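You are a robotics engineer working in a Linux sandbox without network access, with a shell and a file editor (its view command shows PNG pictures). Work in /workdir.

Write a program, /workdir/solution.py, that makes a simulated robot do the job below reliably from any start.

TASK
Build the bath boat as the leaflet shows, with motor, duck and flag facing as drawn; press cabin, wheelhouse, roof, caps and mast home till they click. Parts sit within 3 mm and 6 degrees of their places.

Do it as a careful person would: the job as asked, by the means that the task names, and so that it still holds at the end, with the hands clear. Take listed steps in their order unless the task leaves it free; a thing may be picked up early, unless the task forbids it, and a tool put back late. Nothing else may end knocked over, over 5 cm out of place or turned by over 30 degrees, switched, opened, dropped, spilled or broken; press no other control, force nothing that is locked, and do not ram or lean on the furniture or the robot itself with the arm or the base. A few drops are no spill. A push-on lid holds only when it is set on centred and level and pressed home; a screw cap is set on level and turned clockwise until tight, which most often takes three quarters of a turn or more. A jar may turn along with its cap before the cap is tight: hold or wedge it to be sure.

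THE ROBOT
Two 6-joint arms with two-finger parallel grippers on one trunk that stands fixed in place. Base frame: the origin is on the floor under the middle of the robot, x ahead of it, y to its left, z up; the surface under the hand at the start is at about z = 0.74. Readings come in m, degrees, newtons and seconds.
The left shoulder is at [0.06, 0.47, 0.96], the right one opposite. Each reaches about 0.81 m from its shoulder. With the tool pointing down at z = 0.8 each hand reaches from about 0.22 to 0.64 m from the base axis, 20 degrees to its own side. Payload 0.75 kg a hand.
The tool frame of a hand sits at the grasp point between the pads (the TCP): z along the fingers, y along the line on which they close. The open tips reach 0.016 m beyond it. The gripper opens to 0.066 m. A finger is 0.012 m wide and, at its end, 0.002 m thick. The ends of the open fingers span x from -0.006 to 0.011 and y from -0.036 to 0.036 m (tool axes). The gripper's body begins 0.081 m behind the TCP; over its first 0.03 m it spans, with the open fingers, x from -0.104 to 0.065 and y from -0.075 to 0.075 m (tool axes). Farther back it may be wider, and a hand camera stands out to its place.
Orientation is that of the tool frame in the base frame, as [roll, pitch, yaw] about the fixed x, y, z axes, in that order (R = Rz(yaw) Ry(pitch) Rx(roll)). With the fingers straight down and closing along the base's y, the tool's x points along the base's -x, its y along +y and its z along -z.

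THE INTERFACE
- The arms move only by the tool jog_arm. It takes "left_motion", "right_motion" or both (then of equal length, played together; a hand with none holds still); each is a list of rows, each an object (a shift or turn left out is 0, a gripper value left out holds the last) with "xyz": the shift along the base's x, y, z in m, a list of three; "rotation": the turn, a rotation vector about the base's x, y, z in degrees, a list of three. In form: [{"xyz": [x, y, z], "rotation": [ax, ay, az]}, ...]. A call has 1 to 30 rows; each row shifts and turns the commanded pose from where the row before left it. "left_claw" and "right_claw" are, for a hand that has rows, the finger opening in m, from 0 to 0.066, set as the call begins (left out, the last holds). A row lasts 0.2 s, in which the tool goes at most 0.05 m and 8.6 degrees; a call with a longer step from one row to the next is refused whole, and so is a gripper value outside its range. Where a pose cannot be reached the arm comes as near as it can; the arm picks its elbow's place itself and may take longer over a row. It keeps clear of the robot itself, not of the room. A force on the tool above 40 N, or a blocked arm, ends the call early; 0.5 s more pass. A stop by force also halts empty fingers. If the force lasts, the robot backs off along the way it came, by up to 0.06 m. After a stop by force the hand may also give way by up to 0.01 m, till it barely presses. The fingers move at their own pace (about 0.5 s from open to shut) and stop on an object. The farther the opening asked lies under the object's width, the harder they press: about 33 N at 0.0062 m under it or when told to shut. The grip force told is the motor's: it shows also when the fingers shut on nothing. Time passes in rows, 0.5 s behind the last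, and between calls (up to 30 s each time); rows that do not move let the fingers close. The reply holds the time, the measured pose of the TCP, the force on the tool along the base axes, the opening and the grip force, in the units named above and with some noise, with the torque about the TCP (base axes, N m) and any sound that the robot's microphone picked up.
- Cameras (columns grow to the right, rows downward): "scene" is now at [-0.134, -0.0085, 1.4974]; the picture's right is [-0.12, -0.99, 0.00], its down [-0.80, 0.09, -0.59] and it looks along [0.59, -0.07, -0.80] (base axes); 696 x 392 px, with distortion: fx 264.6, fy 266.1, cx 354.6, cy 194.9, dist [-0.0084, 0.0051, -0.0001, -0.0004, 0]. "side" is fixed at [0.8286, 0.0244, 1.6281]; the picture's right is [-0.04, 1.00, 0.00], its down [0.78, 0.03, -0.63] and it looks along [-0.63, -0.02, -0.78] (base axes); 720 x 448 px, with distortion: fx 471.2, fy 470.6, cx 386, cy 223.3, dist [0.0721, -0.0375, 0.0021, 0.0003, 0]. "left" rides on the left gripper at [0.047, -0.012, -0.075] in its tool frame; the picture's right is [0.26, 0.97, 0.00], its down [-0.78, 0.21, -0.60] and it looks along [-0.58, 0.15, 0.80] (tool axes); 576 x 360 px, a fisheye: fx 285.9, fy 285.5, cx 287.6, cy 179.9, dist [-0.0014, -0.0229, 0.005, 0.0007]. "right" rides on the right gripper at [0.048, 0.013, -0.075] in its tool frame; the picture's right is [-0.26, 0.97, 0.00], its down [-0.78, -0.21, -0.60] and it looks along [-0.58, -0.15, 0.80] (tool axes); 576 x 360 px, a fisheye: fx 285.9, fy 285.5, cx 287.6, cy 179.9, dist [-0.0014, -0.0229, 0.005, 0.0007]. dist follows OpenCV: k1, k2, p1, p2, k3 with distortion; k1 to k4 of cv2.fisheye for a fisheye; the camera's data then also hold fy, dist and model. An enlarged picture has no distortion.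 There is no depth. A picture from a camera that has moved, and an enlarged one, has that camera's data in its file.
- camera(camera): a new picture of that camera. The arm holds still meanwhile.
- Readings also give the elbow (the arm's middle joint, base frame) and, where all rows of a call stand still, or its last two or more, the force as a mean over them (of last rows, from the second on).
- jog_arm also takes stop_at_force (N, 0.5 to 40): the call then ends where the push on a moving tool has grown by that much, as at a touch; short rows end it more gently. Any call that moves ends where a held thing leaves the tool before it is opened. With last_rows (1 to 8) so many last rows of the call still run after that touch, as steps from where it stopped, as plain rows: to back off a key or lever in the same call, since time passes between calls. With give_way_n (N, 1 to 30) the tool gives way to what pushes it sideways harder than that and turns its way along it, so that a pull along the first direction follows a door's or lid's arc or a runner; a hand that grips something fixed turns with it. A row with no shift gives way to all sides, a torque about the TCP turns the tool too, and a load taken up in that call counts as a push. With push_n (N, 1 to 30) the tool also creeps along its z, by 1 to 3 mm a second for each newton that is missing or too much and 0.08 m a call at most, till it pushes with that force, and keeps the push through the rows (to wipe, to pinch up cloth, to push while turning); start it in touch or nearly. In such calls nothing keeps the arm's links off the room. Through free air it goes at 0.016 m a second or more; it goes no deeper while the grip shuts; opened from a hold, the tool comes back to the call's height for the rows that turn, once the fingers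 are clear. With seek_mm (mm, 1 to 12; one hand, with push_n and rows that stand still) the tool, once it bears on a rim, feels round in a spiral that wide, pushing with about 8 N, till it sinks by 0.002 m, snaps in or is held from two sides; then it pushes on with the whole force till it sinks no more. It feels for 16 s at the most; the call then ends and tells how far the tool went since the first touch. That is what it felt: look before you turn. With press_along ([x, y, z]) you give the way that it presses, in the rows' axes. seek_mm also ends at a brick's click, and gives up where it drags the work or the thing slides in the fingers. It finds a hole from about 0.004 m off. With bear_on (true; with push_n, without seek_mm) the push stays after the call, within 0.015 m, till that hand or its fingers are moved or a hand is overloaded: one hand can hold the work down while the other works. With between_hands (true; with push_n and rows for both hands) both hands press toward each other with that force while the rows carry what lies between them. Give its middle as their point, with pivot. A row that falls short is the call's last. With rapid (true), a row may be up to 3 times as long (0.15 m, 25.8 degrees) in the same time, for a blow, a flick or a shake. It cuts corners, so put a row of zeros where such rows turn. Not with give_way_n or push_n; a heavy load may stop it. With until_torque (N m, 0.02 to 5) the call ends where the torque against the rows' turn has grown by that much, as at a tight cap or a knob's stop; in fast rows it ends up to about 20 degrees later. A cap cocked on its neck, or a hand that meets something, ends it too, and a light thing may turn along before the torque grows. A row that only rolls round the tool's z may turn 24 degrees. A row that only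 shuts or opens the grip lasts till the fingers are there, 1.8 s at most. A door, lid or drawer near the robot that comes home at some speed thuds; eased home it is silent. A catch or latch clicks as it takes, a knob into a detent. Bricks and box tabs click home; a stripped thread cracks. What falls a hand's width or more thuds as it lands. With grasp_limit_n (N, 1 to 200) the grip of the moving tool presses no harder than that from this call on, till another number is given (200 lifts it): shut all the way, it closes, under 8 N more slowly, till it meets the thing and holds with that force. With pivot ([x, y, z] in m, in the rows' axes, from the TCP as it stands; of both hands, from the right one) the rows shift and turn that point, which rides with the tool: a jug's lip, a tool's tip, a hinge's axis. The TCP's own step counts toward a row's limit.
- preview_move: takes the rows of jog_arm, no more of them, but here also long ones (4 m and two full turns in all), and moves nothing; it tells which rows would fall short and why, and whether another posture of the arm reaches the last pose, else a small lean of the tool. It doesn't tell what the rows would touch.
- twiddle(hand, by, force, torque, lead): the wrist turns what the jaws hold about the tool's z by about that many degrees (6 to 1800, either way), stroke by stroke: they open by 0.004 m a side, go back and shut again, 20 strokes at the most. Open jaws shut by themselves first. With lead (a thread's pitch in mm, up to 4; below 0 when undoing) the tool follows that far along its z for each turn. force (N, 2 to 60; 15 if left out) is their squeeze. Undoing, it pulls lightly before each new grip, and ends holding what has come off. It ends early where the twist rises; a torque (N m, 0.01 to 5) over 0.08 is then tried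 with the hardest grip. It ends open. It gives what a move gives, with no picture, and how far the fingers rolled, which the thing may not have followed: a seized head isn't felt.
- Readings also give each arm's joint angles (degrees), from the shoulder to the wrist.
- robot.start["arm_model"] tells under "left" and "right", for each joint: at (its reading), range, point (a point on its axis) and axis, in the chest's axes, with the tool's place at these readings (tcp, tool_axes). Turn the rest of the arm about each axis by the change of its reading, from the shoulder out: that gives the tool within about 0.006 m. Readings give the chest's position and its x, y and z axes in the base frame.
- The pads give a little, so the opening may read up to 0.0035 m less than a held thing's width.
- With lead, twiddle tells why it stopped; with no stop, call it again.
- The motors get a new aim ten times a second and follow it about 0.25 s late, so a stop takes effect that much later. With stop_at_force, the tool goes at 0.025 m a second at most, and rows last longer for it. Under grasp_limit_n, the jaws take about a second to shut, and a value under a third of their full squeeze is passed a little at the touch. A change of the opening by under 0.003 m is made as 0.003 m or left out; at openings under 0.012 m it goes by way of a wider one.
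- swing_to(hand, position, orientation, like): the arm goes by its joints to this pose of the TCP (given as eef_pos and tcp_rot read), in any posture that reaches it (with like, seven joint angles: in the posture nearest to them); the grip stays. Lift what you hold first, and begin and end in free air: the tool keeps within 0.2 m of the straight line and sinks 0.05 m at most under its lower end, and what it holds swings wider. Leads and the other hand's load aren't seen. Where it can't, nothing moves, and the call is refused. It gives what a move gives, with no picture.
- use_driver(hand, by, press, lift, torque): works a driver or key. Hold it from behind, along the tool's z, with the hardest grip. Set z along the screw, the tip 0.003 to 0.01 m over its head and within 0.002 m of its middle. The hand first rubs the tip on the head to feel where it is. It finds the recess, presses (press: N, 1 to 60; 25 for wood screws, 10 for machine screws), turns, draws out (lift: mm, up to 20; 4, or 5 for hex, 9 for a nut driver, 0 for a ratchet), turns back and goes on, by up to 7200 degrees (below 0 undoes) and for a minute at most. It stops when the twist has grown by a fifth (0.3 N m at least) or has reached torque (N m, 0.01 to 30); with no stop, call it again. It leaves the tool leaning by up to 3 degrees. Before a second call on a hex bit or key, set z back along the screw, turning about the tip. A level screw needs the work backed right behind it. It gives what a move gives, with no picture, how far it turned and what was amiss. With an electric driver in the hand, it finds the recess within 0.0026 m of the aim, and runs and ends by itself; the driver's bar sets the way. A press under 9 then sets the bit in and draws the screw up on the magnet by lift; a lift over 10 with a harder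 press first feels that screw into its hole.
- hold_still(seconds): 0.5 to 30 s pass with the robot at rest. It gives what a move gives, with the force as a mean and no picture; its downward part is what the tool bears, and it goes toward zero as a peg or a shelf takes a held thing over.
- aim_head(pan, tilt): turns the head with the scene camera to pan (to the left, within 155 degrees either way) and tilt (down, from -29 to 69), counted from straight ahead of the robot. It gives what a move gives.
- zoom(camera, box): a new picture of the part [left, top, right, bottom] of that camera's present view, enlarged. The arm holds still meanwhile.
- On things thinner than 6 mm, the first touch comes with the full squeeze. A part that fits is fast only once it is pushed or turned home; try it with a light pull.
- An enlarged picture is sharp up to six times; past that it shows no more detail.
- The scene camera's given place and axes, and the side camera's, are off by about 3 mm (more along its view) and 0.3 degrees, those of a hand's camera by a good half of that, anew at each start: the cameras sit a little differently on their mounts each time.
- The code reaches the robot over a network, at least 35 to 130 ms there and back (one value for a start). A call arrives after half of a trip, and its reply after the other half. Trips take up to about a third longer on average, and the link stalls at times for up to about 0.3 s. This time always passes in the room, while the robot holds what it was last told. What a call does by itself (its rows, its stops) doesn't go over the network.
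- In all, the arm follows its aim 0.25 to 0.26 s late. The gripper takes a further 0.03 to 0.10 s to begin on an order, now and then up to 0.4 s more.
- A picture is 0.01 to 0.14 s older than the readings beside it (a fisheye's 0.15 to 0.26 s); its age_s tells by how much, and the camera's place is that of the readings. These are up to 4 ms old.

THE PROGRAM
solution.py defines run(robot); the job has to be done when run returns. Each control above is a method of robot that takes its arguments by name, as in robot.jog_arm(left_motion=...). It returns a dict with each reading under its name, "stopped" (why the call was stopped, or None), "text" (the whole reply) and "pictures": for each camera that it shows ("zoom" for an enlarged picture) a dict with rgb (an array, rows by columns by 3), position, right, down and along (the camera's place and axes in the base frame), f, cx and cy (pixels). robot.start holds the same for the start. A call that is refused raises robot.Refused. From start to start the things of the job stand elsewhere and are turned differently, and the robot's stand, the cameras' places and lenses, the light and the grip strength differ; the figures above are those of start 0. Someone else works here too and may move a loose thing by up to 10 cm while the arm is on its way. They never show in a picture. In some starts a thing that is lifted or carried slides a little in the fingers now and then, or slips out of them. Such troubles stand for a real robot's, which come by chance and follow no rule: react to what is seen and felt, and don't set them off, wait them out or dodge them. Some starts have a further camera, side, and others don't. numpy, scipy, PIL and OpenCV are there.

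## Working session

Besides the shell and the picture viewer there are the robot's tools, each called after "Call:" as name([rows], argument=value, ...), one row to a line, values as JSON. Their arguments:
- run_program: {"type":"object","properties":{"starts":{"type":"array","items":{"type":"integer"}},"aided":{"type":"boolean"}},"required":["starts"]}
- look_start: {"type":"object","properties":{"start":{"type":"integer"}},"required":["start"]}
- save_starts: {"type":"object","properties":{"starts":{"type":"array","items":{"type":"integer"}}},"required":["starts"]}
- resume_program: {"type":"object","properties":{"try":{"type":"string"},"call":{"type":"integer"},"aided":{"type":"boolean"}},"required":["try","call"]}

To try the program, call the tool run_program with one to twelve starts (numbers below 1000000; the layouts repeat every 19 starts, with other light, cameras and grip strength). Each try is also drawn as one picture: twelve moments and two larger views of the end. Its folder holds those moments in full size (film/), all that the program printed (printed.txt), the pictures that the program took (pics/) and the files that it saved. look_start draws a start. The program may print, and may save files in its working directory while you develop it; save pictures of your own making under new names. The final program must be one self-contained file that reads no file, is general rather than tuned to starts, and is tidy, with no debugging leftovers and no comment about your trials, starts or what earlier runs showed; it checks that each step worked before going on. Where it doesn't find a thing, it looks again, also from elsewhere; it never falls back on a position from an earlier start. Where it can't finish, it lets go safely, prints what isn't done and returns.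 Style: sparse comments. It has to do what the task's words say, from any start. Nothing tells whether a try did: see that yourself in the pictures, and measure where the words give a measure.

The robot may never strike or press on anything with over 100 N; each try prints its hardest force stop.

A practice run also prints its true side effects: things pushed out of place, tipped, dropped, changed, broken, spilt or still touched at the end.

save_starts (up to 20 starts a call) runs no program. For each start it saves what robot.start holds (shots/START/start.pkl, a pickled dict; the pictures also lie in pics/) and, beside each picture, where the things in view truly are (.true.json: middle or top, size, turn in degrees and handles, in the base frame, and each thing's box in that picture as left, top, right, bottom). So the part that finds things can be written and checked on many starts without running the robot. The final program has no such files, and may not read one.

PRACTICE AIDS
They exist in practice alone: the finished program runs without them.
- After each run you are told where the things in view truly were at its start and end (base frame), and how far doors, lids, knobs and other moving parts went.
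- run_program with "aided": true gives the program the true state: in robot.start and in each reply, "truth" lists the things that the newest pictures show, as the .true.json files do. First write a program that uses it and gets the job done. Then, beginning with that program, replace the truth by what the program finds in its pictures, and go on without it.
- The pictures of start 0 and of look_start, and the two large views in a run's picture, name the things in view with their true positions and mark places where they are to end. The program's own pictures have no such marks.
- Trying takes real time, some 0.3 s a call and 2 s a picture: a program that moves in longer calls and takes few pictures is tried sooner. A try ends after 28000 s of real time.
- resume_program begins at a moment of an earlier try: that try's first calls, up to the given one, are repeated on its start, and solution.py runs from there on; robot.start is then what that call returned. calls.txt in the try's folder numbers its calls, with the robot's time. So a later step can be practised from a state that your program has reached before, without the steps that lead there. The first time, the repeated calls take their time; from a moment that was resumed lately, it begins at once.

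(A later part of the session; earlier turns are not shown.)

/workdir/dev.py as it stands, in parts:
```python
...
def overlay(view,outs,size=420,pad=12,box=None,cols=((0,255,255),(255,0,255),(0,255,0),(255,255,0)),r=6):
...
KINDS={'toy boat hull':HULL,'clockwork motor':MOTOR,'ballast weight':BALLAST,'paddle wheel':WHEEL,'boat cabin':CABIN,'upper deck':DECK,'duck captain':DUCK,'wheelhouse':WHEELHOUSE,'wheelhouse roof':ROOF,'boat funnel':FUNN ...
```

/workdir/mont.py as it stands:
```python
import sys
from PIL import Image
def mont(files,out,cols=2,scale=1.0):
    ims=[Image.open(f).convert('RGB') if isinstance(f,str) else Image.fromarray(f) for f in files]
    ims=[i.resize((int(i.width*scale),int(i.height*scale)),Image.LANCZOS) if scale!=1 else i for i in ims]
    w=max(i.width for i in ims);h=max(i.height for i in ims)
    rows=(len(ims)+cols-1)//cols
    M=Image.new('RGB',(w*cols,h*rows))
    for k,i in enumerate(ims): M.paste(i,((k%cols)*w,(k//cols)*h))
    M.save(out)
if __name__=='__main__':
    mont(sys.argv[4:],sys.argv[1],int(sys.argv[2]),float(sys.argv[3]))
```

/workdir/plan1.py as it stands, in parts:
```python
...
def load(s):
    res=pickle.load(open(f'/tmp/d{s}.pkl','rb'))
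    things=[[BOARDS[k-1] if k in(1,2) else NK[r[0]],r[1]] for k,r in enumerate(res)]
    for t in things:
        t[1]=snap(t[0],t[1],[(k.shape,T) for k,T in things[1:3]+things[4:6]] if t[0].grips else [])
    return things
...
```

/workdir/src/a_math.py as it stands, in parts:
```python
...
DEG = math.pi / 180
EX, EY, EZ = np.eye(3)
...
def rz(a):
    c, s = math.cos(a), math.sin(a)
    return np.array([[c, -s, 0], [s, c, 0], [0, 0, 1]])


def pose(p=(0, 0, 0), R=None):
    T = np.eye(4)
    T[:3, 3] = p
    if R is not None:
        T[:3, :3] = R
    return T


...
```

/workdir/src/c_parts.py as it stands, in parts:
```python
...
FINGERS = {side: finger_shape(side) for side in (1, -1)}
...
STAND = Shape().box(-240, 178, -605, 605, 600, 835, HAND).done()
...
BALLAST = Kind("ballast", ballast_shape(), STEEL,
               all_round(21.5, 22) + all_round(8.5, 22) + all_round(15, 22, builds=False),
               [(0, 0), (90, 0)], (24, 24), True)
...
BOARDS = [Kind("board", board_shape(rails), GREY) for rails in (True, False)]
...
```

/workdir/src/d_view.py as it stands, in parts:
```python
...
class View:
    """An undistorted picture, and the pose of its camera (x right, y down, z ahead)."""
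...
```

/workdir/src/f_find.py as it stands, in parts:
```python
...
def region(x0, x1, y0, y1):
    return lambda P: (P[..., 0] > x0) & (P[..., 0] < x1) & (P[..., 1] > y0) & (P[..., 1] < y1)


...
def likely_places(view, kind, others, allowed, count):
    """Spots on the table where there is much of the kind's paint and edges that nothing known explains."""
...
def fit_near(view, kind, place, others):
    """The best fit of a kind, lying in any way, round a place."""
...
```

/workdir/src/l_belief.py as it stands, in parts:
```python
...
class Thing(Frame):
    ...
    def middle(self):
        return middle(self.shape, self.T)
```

```bash
cd /workdir; cat runs/009_start0/log.txt | cut -c1-190
```

```text
[1]   l go p[0.3486, 0.2308, 1.0792] off [-1.0, 0.7, -0.8] [0.0, 0.0, -0.0] F [-8.34, 6.24, -6.43] w65.9  q [-40, 4, 82, 0, 95, -40]
[2]   l go p[0.2517, 0.4602, 1.0846] off [1.7, 0.2, 4.6] [-0.3, 0.1, -0.1] F [7.16, -1.32, 4.8] w65.9  q [-3, -31, 114, 0, 97, -3]
[3]   r go p[0.281, -0.0744, 1.0781] off [0.3, -0.9, -1.9] [-0.3, -0.1, -0.1] F [-6.74, -12.25, -7.88] w65.9  q [61, 21, 58, 0, 102, 61]
[4]   r go p[0.2515, -0.4608, 1.0904] off [1.5, -0.8, 10.4] [1.4, -0.3, 0.2] F [6.99, 0.8, 6.36] w65.9  q [1, -32, 113, 1, 98, 1]
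[18]   search hull True [0.433, -0.011, 0.763] tilt 0
[18]   search deck True [0.226, 0.326, 0.759] tilt 0
[18]   search paddle wheel True [0.445, 0.462, 0.769] tilt 28
[18]   search cabin True [0.31, 0.313, 0.776] tilt 90
[18]   search roof True [0.269, -0.223, 0.755] tilt 1
[18]   search motor True [0.3, 0.209, 0.764] tilt 0
[18]   search cap True [0.413, -0.197, 0.749] tilt 25
[18]   search cap True [0.459, -0.299, 0.753] tilt 1
[18]   search life ring True [0.241, -0.451, 0.757] tilt 3
[18]   search duck True [0.428, 0.3, 0.761] tilt 0
[18]   search mast True [0.356, -0.381, 0.754] tilt 89
[18]   search wheelhouse True [0.426, 0.203, 0.765] tilt 90
[18]   search funnel True [0.366, -0.29, 0.766] tilt 0
[18]   search funnel True [0.401, -0.49, 0.751] tilt 90
[18]   search ballast True [0.372, 0.175, 0.763] tilt 0
[19]   l go p[0.3727, 0.0495, 1.0219] off [-0.6, 0.6, 1.0] [-0.1, 0.4, 0.1] F [-11.09, 15.63, -6.92] w65.9  q [-53, 38, 41, 0, 102, 7]
[20]   l go p[0.3696, 0.0481, 0.9171] off [-3.7, -0.8, -3.8] [-0.1, -0.2, -0.4] F [3.65, -4.75, 3.22] w65.9  q [-54, 37, 63, 0, 80, 7]
[21]   l grip 66.0 -> 65.9 F [3.3, -4.19, 3.51] 0.0
[21]   LOOK 1 l []
[22]     fit fingers      ok  e0.87 p1.8 n300 m0 [0.0, -0.0, -0.0] [-0.0, -0.0, -0.1]
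[22]     fit hull         ok  e0.53 p2.0 n300 m0 [0.0, -0.2, 0.2] [0.2, 0.0, 0.0]
[22]     offsets [ 0.32 -0.49  0.56 -2.23 -1.87  0.05] cam [1.5, 0.9, -0.3] [0.0, 0.0, -0.1] cpu 0.3
[23]   l go p[0.4874, 0.234, 0.9203] off [1.6, 0.8, 1.6] [1.2, 1.3, -0.1] F [13.32, -8.31, -0.26] w65.9  q [-30, 31, 72, 3, 80, 121]
[24]   l go p[0.4838, 0.2344, 0.8981] off [-2.1, 1.1, 0.2] [0.1, -0.1, 0.3] F [4.31, -2.87, 2.51] w65.9  q [-30, 30, 78, 2, 74, 120]
[25]   l grip 66.0 -> 65.9 F [1.36, -1.15, 2.2] 0.1
[25]   LOOK 2 l []
[26]     fit fingers      ok  e0.88 p1.8 n300 m0 [0.0, 0.0, -0.0] [-0.0, 0.1, -0.0]
[26]     fit hull         ok  e0.60 p1.9 n297 m1 [-0.6, -1.2, -1.3] [0.1, 0.2, 0.0]
[26]     fit wheelhouse   ok  e0.59 p1.1 n300 m0 [0.4, 0.2, 0.6] [-0.2, -0.1, -0.0]
[26]     fit motor        ok  e0.49 p2.3 n300 m0 [0.0, -0.0, -0.0] [0.0, 0.0, 0.0]
[26]     fit duck         ok  e0.53 p1.6 n276 m0 [0.5, -0.1, 1.2] [0.0, 0.1, -0.1]
[26]     fit ballast      ok  e0.54 p1.0 n160 m2 [1.1, 0.6, 1.5] [0.2, -0.7, -0.0]
[26]     offsets [ 0.57 -0.8   1.03 -2.59 -2.18  0.64] cam [1.5, 0.8, -0.4] [0.0, 0.0, -0.2] cpu 0.4
[27]   l go p[0.3536, 0.438, 0.9024] off [0.5, 1.0, 4.2] [-1.1, -1.9, -0.2] F [9.55, -2.2, -0.63] w65.9  q [-7, -4, 126, 2, 58, 39]
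[28]   l grip 66.0 -> 65.9 F [9.6, -1.46, -0.4] 0.1
[28]   LOOK 3 l []
[29]     fit fingers      ok  e0.85 p1.9 n300 m0 [-0.1, -0.0, 0.0] [-0.1, 0.0, -0.1]
[29]     fit paddle wheel ok  e0.52 p1.9 n300 m0 [0.1, -0.1, -0.2] [0.0, 0.1, -0.0]
[29]     fit duck         ok  e0.52 p1.3 n202 m2 [0.5, 1.5, -1.1] [0.3, 0.4, -0.3]
[29]     fit duck         ok  e0.58 p1.2 n165 m0 [0.7, -1.0, -1.3] [0.1, 0.2, -1.8]
[29]     offsets [ 0.65 -0.76  1.2  -2.91 -2.46  1.03] cam [1.5, 0.9, -0.5] [0.1, 0.1, -0.1] cpu 0.3
[30]   l go p[0.261, 0.2942, 0.904] off [-1.8, 1.6, 1.5] [1.4, -1.4, 0.3] F [6.68, -5.37, -1.6] w65.9  q [-44, -7, 129, 5, 60, -105]
[31]   l go p[0.2639, 0.2907, 0.8997] off [0.6, -1.9, 1.6] [-0.8, -0.5, -0.2] F [-0.46, -0.66, 4.05] w65.9  q [-42, -6, 130, 3, 58, -102]
[32]   l grip 66.0 -> 65.9 F [-0.8, -0.64, 4.08] 0.1
[32]   LOOK 4 l []
[33]     fit fingers      ok  e0.79 p2.3 n300 m0 [0.1, -0.2, 0.1] [-0.0, -0.1, 0.0]
[33]     fit cabin        ok  e0.69 p1.0 n300 m0 [0.2, 0.2, -0.7] [0.0, -0.1, 0.0]
[33]     fit deck         ok  e0.58 p1.8 n300 m0 [-0.0, 0.1, -0.3] [0.1, -0.1, -0.0]
[33]     fit motor        ok  e0.49 p1.9 n279 m1 [-0.2, 0.3, 1.2] [0.1, 0.3, -0.3]
[33]     offsets [ 0.66 -0.46  0.63 -2.79 -2.2   1.13] cam [1.4, 0.9, -0.5] [0.1, 0.1, -0.1] cpu 0.2
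[34]   l go p[0.2048, 0.1544, 0.8999] off [0.7, 1.7, -1.6] [-0.6, -0.0, -0.3] F [-3.02, 8.85, -1.3] w65.9  q [-66, 7, 114, 3, 61, -66]
[35]   l go p[0.2042, 0.1519, 0.8975] off [0.3, -0.9, -0.4] [0.0, -0.1, 0.4] F [-3.28, 9.62, -1.38] w65.9  q [-67, 8, 113, 3, 61, -67]
[36]   l grip 66.0 -> 65.9 F [-3.12, 8.65, -0.42] 0.1
[36]   LOOK 5 l []
[37]     fit fingers      ok  e0.87 p2.0 n300 m0 [-0.1, -0.1, 0.1] [-0.1, 0.0, -0.0]
[37]     fit hull         ok  e0.63 p1.8 n239 m2 [1.5, -0.4, -0.8] [-0.1, 0.1, 0.0]
[37]     fit deck         ok  e0.63 p1.9 n300 m2 [0.8, 0.4, 0.1] [-0.2, 0.1, -0.0]
[37]     fit motor        ok  e0.50 p2.2 n300 m1 [-0.0, 0.1, 0.2] [-0.3, 0.2, -0.1]
[37]     fit ballast      ok  e0.56 p1.2 n173 m2 [-2.1, -0.4, 1.6] [-0.2, 0.5, -0.0]
[37]     offsets [ 0.45  0.05  0.29 -2.65 -1.96  0.92] cam [1.5, 0.8, -0.5] [0.0, 0.1, -0.1] cpu 0.2
[38]   l go p[0.2063, 0.1491, 0.9974] off [2.5, -1.5, 0.3] [0.0, 0.6, -0.2] F [-0.45, -0.17, -5.75] w65.9  q [-66, 1, 101, 3, 80, -66]
[39]   l go p[0.2506, 0.4586, 1.0844] off [0.5, -1.5, 4.1] [-1.1, -1.0, -0.2] F [7.05, -1.87, 4.21] w65.9  q [-5, -32, 114, 2, 98, -5]
[40]   r go p[0.366, -0.0704, 1.021] off [-9.0, 4.7, -0.3] [0.1, -0.2, 0.1] F [-10.24, -13.29, -5.71] w65.9  q [53, 31, 53, 0, 96, -8]
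[41]   r go p[0.3722, -0.0776, 0.9217] off [-2.8, -2.5, 0.4] [0.0, 0.2, 0.1] F [1.86, 2.09, 4.48] w65.9  q [51, 32, 70, 0, 78, -9]
[42]   r grip 66.0 -> 65.9 F [1.32, 1.79, 4.0] 0.0
[42]   LOOK 6 r []
[43]     fit fingers      ok  e0.88 p1.7 n300 m0 [-0.0, 0.0, -0.0] [0.1, -0.0, 0.1]
[43]     fit hull         ok  e0.58 p1.9 n300 m0 [-0.1, 0.1, -0.0] [0.0, -0.1, -0.0]
[43]     fit cap          ok  e0.63 p1.9 n300 m0 [0.1, -0.2, -0.4] [-0.2, -0.2, 0.1]
[43]     offsets [-0.25  0.1  -0.39  0.28  1.37 -1.67] cam [-0.7, -1.6, -2.0] [0.0, 0.1, 0.1] cpu 0.2
[44]   r go p[0.4883, -0.2846, 0.921] off [1.8, 0.7, -1.5] [-2.1, 1.2, -0.0] F [14.07, 7.17, 0.27] w65.9  q [25, 26, 81, -2, 74, -124]
[45]   r go p[0.4851, -0.2869, 0.8969] off [-1.5, -1.6, -1.5] [-0.2, 0.3, 0.1] F [6.0, 2.95, 2.13] w65.9  q [24, 26, 86, 0, 68, -125]
[46]   r grip 66.0 -> 65.9 F [4.56, 2.21, 2.74] 0.1
[46]   LOOK 7 r []
[47]     fit fingers      ok  e0.83 p1.8 n300 m0 [0.0, 0.0, -0.0] [-0.0, 0.0, 0.1]
[47]     fit hull         ok  e0.63 p2.2 n231 m0 [-0.4, 0.4, 0.9] [0.3, 0.0, -0.0]
[47]     fit funnel       ok  e0.60 p1.8 n235 m1 [-0.9, 0.1, -1.3] [-0.2, -0.4, 0.0]
[47]     fit cap          ok  e0.68 p1.8 n300 m0 [0.3, 0.0, 0.9] [1.2, -0.3, -0.0]
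[47]     fit cap          ok  e0.49 p1.7 n202 m1 [-1.0, 1.2, -2.1] [0.1, 0.1, -0.1]
[47]     offsets [-0.28  0.25 -1.17  0.28  2.03 -1.63] cam [-0.6, -1.7, -1.9] [-0.1, 0.0, 0.1] cpu 0.2
[48]   r go p[0.3535, -0.4884, 0.905] off [0.7, 0.9, 6.6] [1.4, -2.0, -0.1] F [10.05, -0.35, -0.57] w65.9  q [-4, -5, 128, 2, 54, -49]
[49]   r grip 66.0 -> 65.9 F [9.37, -0.27, -1.13] 0.1
[49]   LOOK 8 r []
[50]     fit fingers      ok  e0.86 p1.8 n300 m0 [-0.0, 0.0, 0.0] [0.1, 0.0, 0.0]
[50]     fit mast         ok  e0.67 p1.4 n287 m0 [0.1, 0.6, -1.0] [-0.7, -1.2, -0.6]
[50]     fit funnel       ok  e0.68 p1.4 n242 m0 [0.1, -0.0, -0.3] [-0.4, 0.0, -0.1]
[50]     offsets [-0.31  0.36 -0.86  0.31  1.89 -1.62] cam [-0.6, -1.7, -1.9] [-0.1, 0.0, 0.2] cpu 0.1
[51]   r go p[0.2621, -0.3466, 0.9062] off [-0.5, -2.1, 2.2] [-0.7, -2.6, -0.0] F [8.58, 4.38, -1.8] w65.9  q [34, -16, 139, -3, 54, 96]
[52]   r go p[0.2647, -0.3432, 0.9019] off [2.1, 1.1, 3.5] [0.5, -1.0, 0.2] F [-6.85, -3.51, -0.12] w65.9  q [32, -14, 138, -1, 54, 93]
[53]   r grip 66.0 -> 65.9 F [-6.17, -3.2, 0.68] 0.0
[53]   LOOK 9 r []
[54]     fit fingers      ok  e0.81 p2.0 n300 m0 [0.0, 0.0, -0.0] [0.0, -0.1, 0.0]
[54]     fit funnel       ok  e0.61 p1.3 n300 m0 [0.0, 0.1, -0.0] [-0.1, 0.4, -0.0]
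[54]     fit life ring    ok  e0.49 p1.9 n281 m0 [-0.0, -1.0, -1.3] [-0.2, 0.3, -0.0]
[54]     offsets [-0.27 -0.09  0.11  0.31  1.18 -1.31] cam [-0.6, -1.7, -1.9] [-0.1, -0.0, 0.1] cpu 0.2
[55]   r go p[0.2001, -0.2076, 0.8955] off [-3.2, -2.5, -4.6] [-0.1, 1.1, -0.2] F [-3.55, -7.92, -0.02] w65.9  q [62, -2, 126, 1, 55, 62]
[56]   r go p[0.2057, -0.2046, 0.8994] off [2.3, 0.6, 1.1] [0.2, -0.3, 0.2] F [-0.09, -1.68, -6.58] w65.9  q [62, -2, 125, 0, 55, 62]
[57]   r grip 66.0 -> 65.9 F [0.26, -1.4, -6.25] 0.0
[57]   LOOK 10 r []
[58]     fit fingers      ok  e0.89 p1.8 n300 m0 [0.0, 0.0, 0.0] [0.1, -0.1, 0.0]
[58]     fit hull         ok  e0.63 p1.8 n265 m1 [-0.0, -1.0, 0.7] [-0.0, -0.1, -0.0]
[58]     fit roof         ok  e0.56 p2.4 n300 m0 [-0.1, 0.0, 0.3] [0.1, -0.0, -0.0]
[58]     fit funnel       ok  e0.71 p2.0 n239 m1 [2.0, -1.2, -1.9] [0.0, -0.0, 0.0]
[58]     offsets [-0.27 -0.1  -0.36  0.36  1.45 -1.4 ] cam [-0.6, -1.7, -1.9] [-0.1, -0.0, 0.1] cpu 0.2
[59]   r go p[0.2081, -0.198, 0.9958] off [1.7, 4.8, -4.2] [-0.2, 0.1, 0.1] F [0.38, 0.44, -6.62] w65.9  q [62, -8, 112, 0, 75, 62]
[60]   r go p[0.2501, -0.4619, 1.0876] off [0.1, -2.1, 7.5] [1.2, 0.2, 0.3] F [6.79, 0.88, 2.62] w65.9  q [1, -32, 114, 1, 96, 2]
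[60] hull True True False [0.4302, -0.0137, 0.7629] yaw 96.3 tilt 0.1
[60] deck True True False [0.2275, 0.3239, 0.759] yaw -91.6 tilt 0.1
[60] paddle wheel True False False [0.4466, 0.459, 0.7694] yaw 55.7 tilt 28.2
[60] cabin True True False [0.3106, 0.3111, 0.7761] yaw -81.4 tilt 90.1
[60] roof True False False [0.2696, -0.226, 0.7572] yaw 76.0 tilt 0.8
[60] motor True True False [0.3015, 0.2067, 0.7642] yaw -25.5 tilt 0.2
[60] cap True False False [0.4152, -0.2006, 0.7511] yaw 0.1 tilt 26.3
[60] cap True False False [0.4623, -0.3028, 0.7543] yaw 7.1 tilt 1.1
[60] life ring True False False [0.2445, -0.4571, 0.7555] yaw 70.4 tilt 1.8
[60] duck True True False [0.4324, 0.2965, 0.7615] yaw -71.8 tilt 0.3
[60] mast True False False [0.3613, -0.3826, 0.7502] yaw 105.2 tilt 86.6
[60] wheelhouse True True False [0.4276, 0.2012, 0.765] yaw -75.5 tilt 90.1
[60] funnel True True False [0.367, -0.2934, 0.766] yaw -0.6 tilt 0.2
[60] funnel True True False [0.4047, -0.496, 0.751] yaw -14.4 tilt 90.2
[60] ballast True True False [0.3747, 0.1736, 0.763] yaw 2.3 tilt 0.3
```

```bash
cd /workdir/runs/009_start0; python ../../mont.py /tmp/a.png 3 0.75 look002.jpg look003.jpg look004.jpg look007.jpg look008.jpg look009.jpg; grep -v -e ' go ' -e grip -e fingers ../009_start10/log.txt | cut -c1-120 | tail -62
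```

```text
[36]   LOOK 4 l []
[37]     fit cabin        ok  e0.77 p1.7 n300 m3 [-1.4, 0.2, -1.0] [0.3, -0.0, -0.0]
[37]     fit deck         ok  e0.58 p2.4 n300 m0 [0.1, -0.1, 0.4] [0.2, 0.0, -0.0]
[37]     fit motor        ok  e0.57 p2.3 n300 m0 [-0.6, -0.1, 0.9] [-0.2, 0.1, 0.1]
[37]     offsets [ 0.14  0.33 -0.38  0.37  1.71 -2.29] cam [0.8, 1.9, -3.2] [-0.1, -0.0, 0.2] cpu 0.2
[37]   search ballast False [0.0, 0.0, 0.015] tilt 0
[40]   LOOK 5 l []
[41]     fit hull         ok  e0.66 p1.7 n182 m2 [1.8, -0.7, 0.5] [-0.1, -0.1, -0.0]
[41]     fit deck         ok  e0.65 p2.3 n300 m1 [0.3, 0.5, -0.5] [-0.3, 0.0, 0.1]
[41]     fit wheelhouse   ok  e0.55 p0.8 n300 m0 [-0.2, -0.1, 0.5] [-0.1, 0.1, -0.1]
[41]     fit duck         ok  e0.48 p1.3 n192 m1 [-0.5, 0.1, 1.0] [-0.1, 0.3, -1.2]
[41]     fit duck         ok  e0.56 p1.6 n194 m0 [0.3, 0.1, -0.4] [0.1, 0.1, 0.5]
[41]     offsets [ 0.06  0.48 -0.44  0.31  1.77 -2.28] cam [0.8, 1.8, -3.2] [-0.1, -0.0, 0.2] cpu 0.3
[41]   search ballast False [0.0, 0.0, 0.015] tilt 0
[46]   LOOK 6 r []
[47]     fit hull         ok  e0.66 p2.0 n300 m0 [0.0, 0.4, -0.2] [-0.3, 0.1, -0.1]
[47]     offsets [-0.02 -0.65  0.75  1.78 -0.77 -1.02] cam [-3.1, -2.7, 0.9] [-0.0, -0.1, 0.1] cpu 0.2
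[47]   search ballast False [0.0, 0.0, 0.015] tilt 0
[50]   LOOK 7 r []
[51]     fit hull         ok  e0.60 p2.1 n300 m0 [-0.5, 1.2, -0.6] [-0.0, -0.0, 0.0]
[51]     fit cap          ok  e0.67 p1.6 n300 m0 [0.1, -0.0, 0.2] [-0.1, -0.1, -0.0]
[51]     fit life ring    ok  e0.47 p1.8 n237 m0 [1.4, -1.3, 1.8] [-0.3, 0.1, 0.0]
[51]     offsets [-0.08 -0.76  0.44  1.37 -0.88 -0.98] cam [-3.2, -2.8, 0.9] [-0.2, -0.1, 0.0] cpu 0.2
[51]   search ballast True [0.41, -0.355, 0.761] tilt 120
[54]   LOOK 8 r []
[55]     fit roof         ok  e0.51 p2.5 n300 m0 [0.1, 0.1, -0.4] [-0.3, -0.5, -0.1]
[55]     fit funnel       ok  e0.52 p1.2 n205 m1 [1.5, 0.5, -3.0] [0.0, 0.1, 0.2]
[55]     fit funnel       ok  e0.65 p1.9 n300 m0 [-0.1, 0.2, -0.4] [-0.1, -0.1, 0.0]
[55]     fit ballast      BAD e0.18 p0.7 n110 m3 [7.7, 2.3, 1.8] [2.4, 3.5, 1.5]
[55]     fit ballast      BAD e0.04 p-0.3 n266 m8 [-16.4, -7.9, 2.1] [3.1, 0.7, -3.0]
[55]     find_again ballast False
[55]     offsets [-0.16 -0.91  0.62  1.53 -0.98 -1.03] cam [-3.2, -2.9, 0.9] [-0.2, -0.1, 0.0] cpu 0.3
[55]   search ballast False [0.41, -0.355, 0.761] tilt 120
[58]   LOOK 9 r []
[59]     fit mast         ok  e0.78 p2.2 n300 m0 [0.1, -0.3, -0.9] [-0.3, -0.3, -0.0]
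[59]     fit roof         ok  e0.62 p2.5 n300 m0 [0.1, -0.7, -0.8] [-0.3, 0.4, 0.1]
[59]     fit funnel       ok  e0.60 p0.9 n300 m1 [-0.2, 0.3, 1.0] [0.4, -0.1, -0.0]
[59]     fit cap          ok  e0.63 p1.9 n258 m0 [0.0, -0.0, 0.2] [-0.1, -0.1, 0.0]
[59]     fit cap          ok  e0.76 p1.8 n300 m0 [-0.9, 0.5, 0.6] [0.1, 0.1, 0.0]
[59]     offsets [-0.15 -0.76  0.12  1.41 -0.73 -1.11] cam [-3.2, -2.8, 0.8] [-0.2, -0.0, 0.1] cpu 0.3
[59]   search ballast False [0.41, -0.355, 0.761] tilt 120
[62]   LOOK 10 r []
[63]     fit funnel       ok  e0.73 p1.9 n151 m0 [0.5, -0.7, -0.4] [0.0, 0.1, 0.0]
[63]     fit life ring    ok  e0.44 p1.8 n263 m0 [-0.8, -0.1, 0.8] [-0.1, -0.5, 0.2]
[63]     fit cap          ok  e0.64 p1.4 n263 m2 [0.5, -0.8, -0.1] [0.1, 0.1, -0.0]
[63]     offsets [-0.21 -0.74 -0.19  1.66 -0.66 -1.21] cam [-3.2, -2.9, 0.9] [-0.3, -0.1, 0.0] cpu 0.2
[63]   search ballast False [0.41, -0.355, 0.761] tilt 120
[65] hull True True False [0.4593, 0.0468, 0.7629] yaw 115.0 tilt 0.0
[65] deck True True False [0.3099, 0.3653, 0.759] yaw -88.1 tilt 0.0
[65] paddle wheel True True False [0.5055, 0.2511, 0.775] yaw -97.5 tilt 90.1
[65] cabin True False False [0.3824, 0.4448, 0.7756] yaw -104.2 tilt 90.2
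[65] roof True False False [0.4273, -0.4074, 0.755] yaw 43.4 tilt 0.8
[65] motor True True False [0.5215, 0.3389, 0.7641] yaw -66.1 tilt 0.1
[65] cap True True False [0.5236, -0.2776, 0.7545] yaw 8.3 tilt 0.0
[65] cap True True False [0.3811, -0.2308, 0.7545] yaw 1.2 tilt 0.1
[65] life ring True False False [0.4401, -0.1509, 0.7519] yaw 1.8 tilt 20.7
[65] duck True True False [0.4415, 0.2399, 0.7615] yaw 145.1 tilt 0.2
[65] mast True False False [0.4014, -0.3353, 0.7507] yaw 17.5 tilt 87.7
[65] wheelhouse True True False [0.356, 0.2411, 0.765] yaw -118.8 tilt 89.9
[65] funnel True True False [0.3436, -0.3238, 0.766] yaw 7.0 tilt 0.1
[65] funnel True True False [0.5135, -0.4318, 0.7509] yaw -0.4 tilt 90.1
[65] ballast False False False [0.4102, -0.3551, 0.7614] yaw -71.2 tilt 119.8
```

View /tmp/a.png

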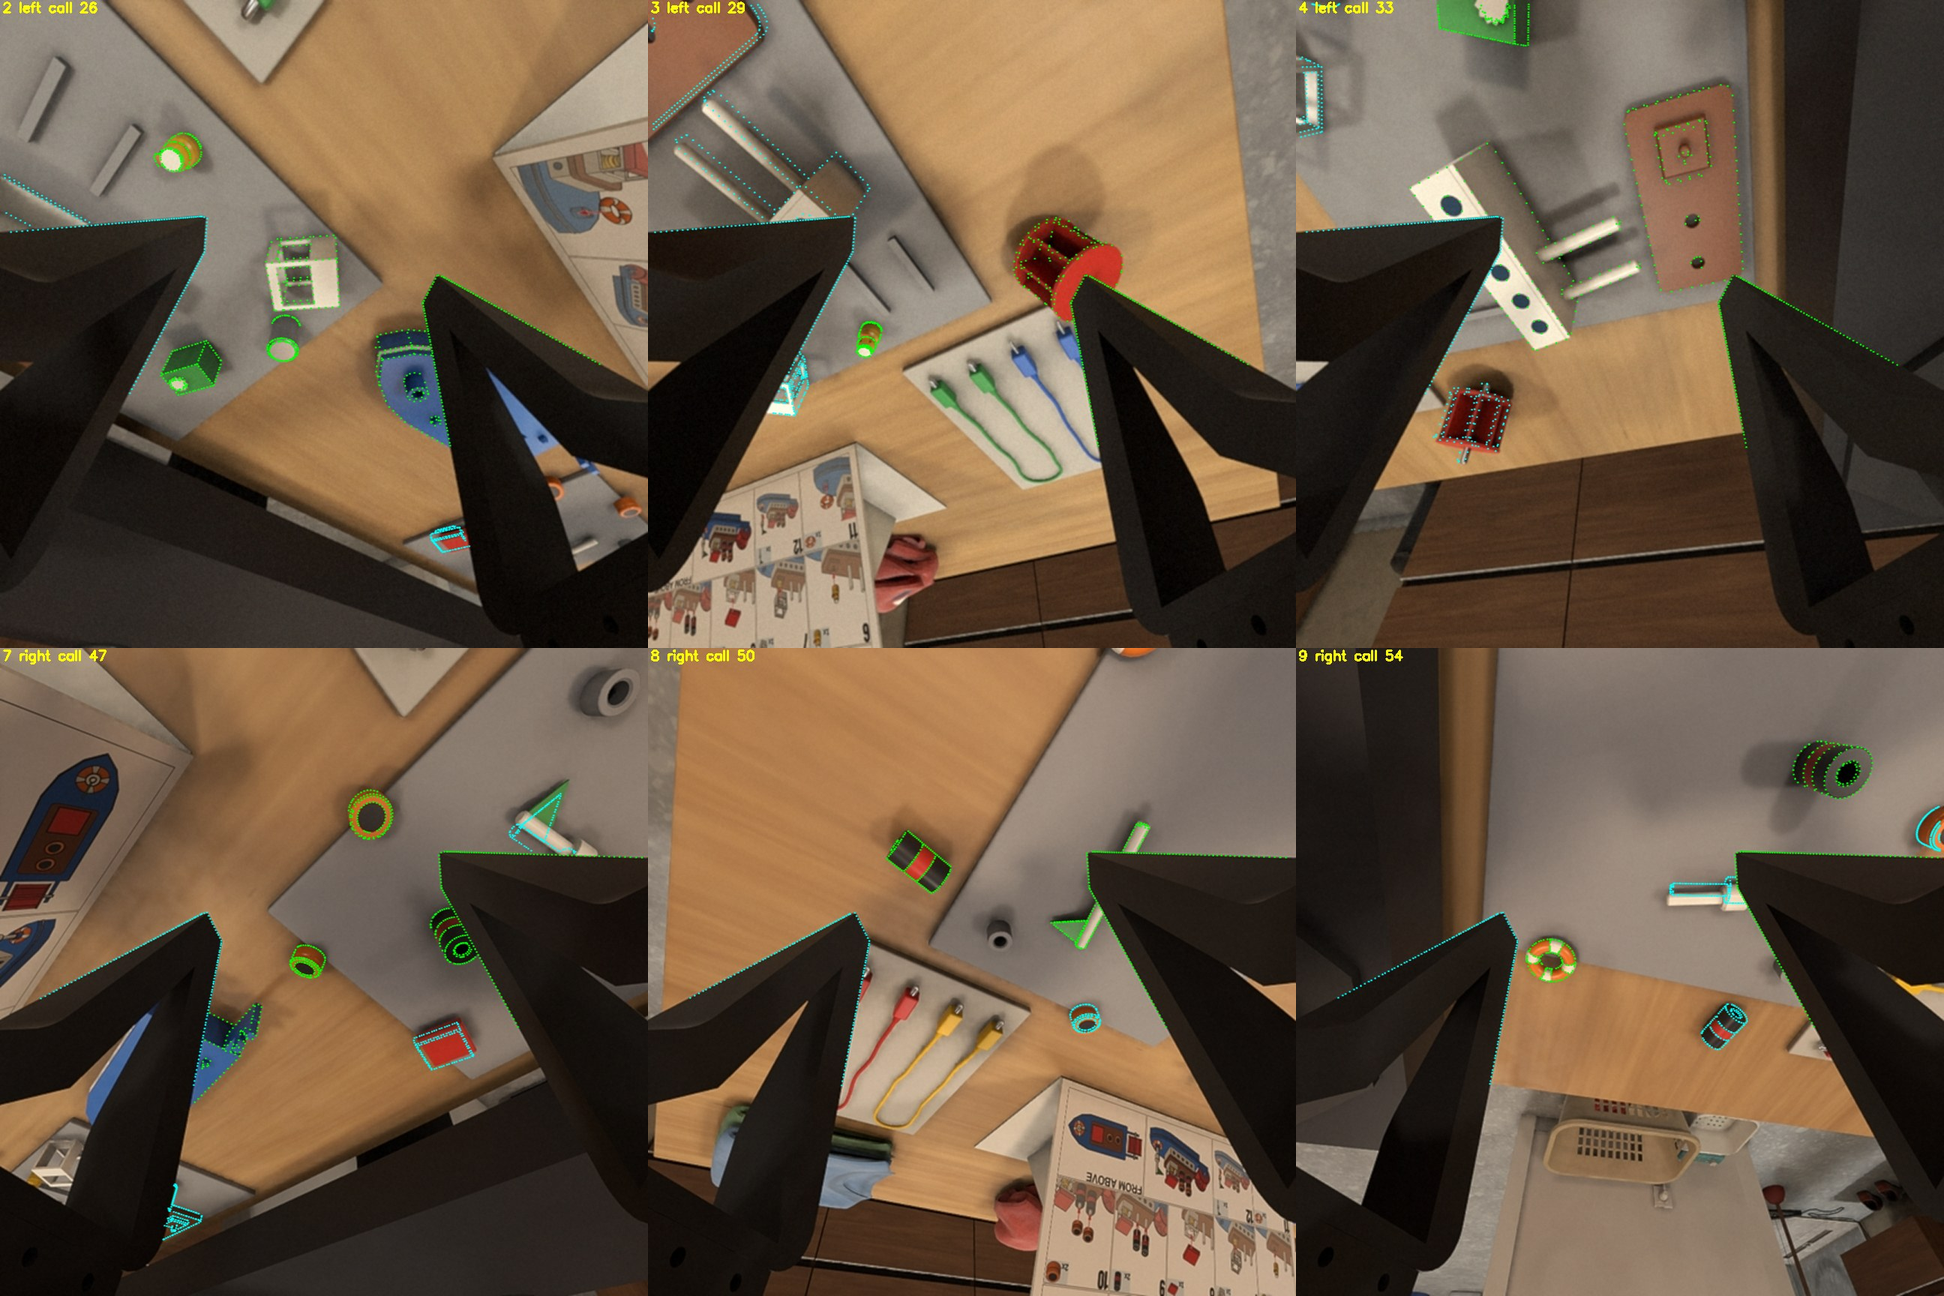

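```bash
cd /workdir/runs/009_start10; python ../../mont.py /tmp/a.png 2 0.75 look003.jpg look004.jpg; cd /workdir; cat > lk.py <<'EOF'
from dev import *
NK={k.name:k for k in KINDS.values()}
def look(run,n):
    d=pickle.load(open(glob.glob(f'/workdir/runs/{run}')[0]+f'/look{n:03d}.pkl','rb'))
    rgb=cv2.imdecode(d['jpg'],1)
    d['view']=View(dict(rgb=rgb,f=d['f'],cx=d['centre'][0]+.5,cy=d['centre'][1]+.5),d['T'])
    d['fingers']=[(FINGERS[s],d['tool']@pose(s*d['width']/2*EY)) for s in(1,-1)]
    d['bodies']=[(NK[n].shape,T) for n,T,k,b in d['things']]
    return d
EOF
```

```text
(no output)
```

View /tmp/a.png

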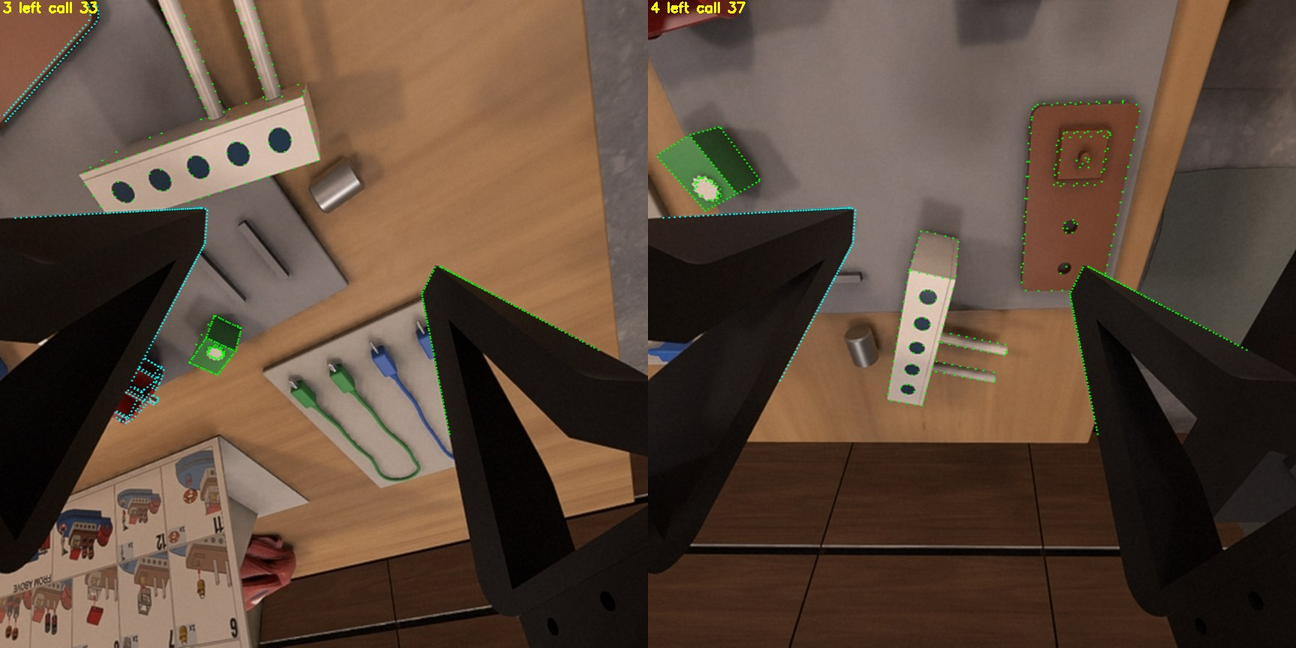

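```bash
cd /workdir; export OMP_NUM_THREADS=1 OPENBLAS_NUM_THREADS=1; cat > t.py <<'EOF'
from lk import *
ims=[]
for n in(3,4):
    d=look('009_start10',n);v=d['view']
    others=[(STAND,np.eye(4)),(BOARDS[0].shape,pose([.407,.324,.74],rz(2*DEG)))]+d['bodies'][:-1]+d['fingers']
    P=likely_places(v,BALLAST,others,region(.2,.6,-.6,.6),10);print(np.round(P,3).tolist())
    f=fit_near(v,BALLAST,np.array([.466,.483,.755]),others);print(f.edges,f.paint,f.score,middle(BALLAST.shape,f.T))
    ims.append(overlay(v,[f.outline],400))
mont(ims,'/tmp/a.png',2)
EOF
python t.py
```

```text
[[0.467, 0.481, 0.755], [0.579, 0.414, 0.755], [0.578, 0.465, 0.755], [0.579, 0.378, 0.755], [0.51, 0.291, 0.755], [0.342, 0.335, 0.755], [0.343, 0.406, 0.755], [0.507, 0.364, 0.755], [0.336, 0.431, 0.755], [0.494, 0.337, 0.755]]
0.24879433171570506 0.3465508222579956 0.3007769550544044 [0.46 0.48 0.75]
[[0.249, 0.383, 0.755], [0.25, 0.306, 0.755], [0.464, 0.481, 0.755], [0.485, 0.277, 0.755], [0.23, 0.338, 0.755], [0.501, 0.279, 0.755], [0.378, 0.264, 0.755], [0.346, 0.264, 0.755], [0.577, 0.358, 0.755], [0.214, 0.304, 0.755]]
0.47685690149197807 0.2988736629486084 0.5216879509342693 [0.47 0.48 0.75]
```

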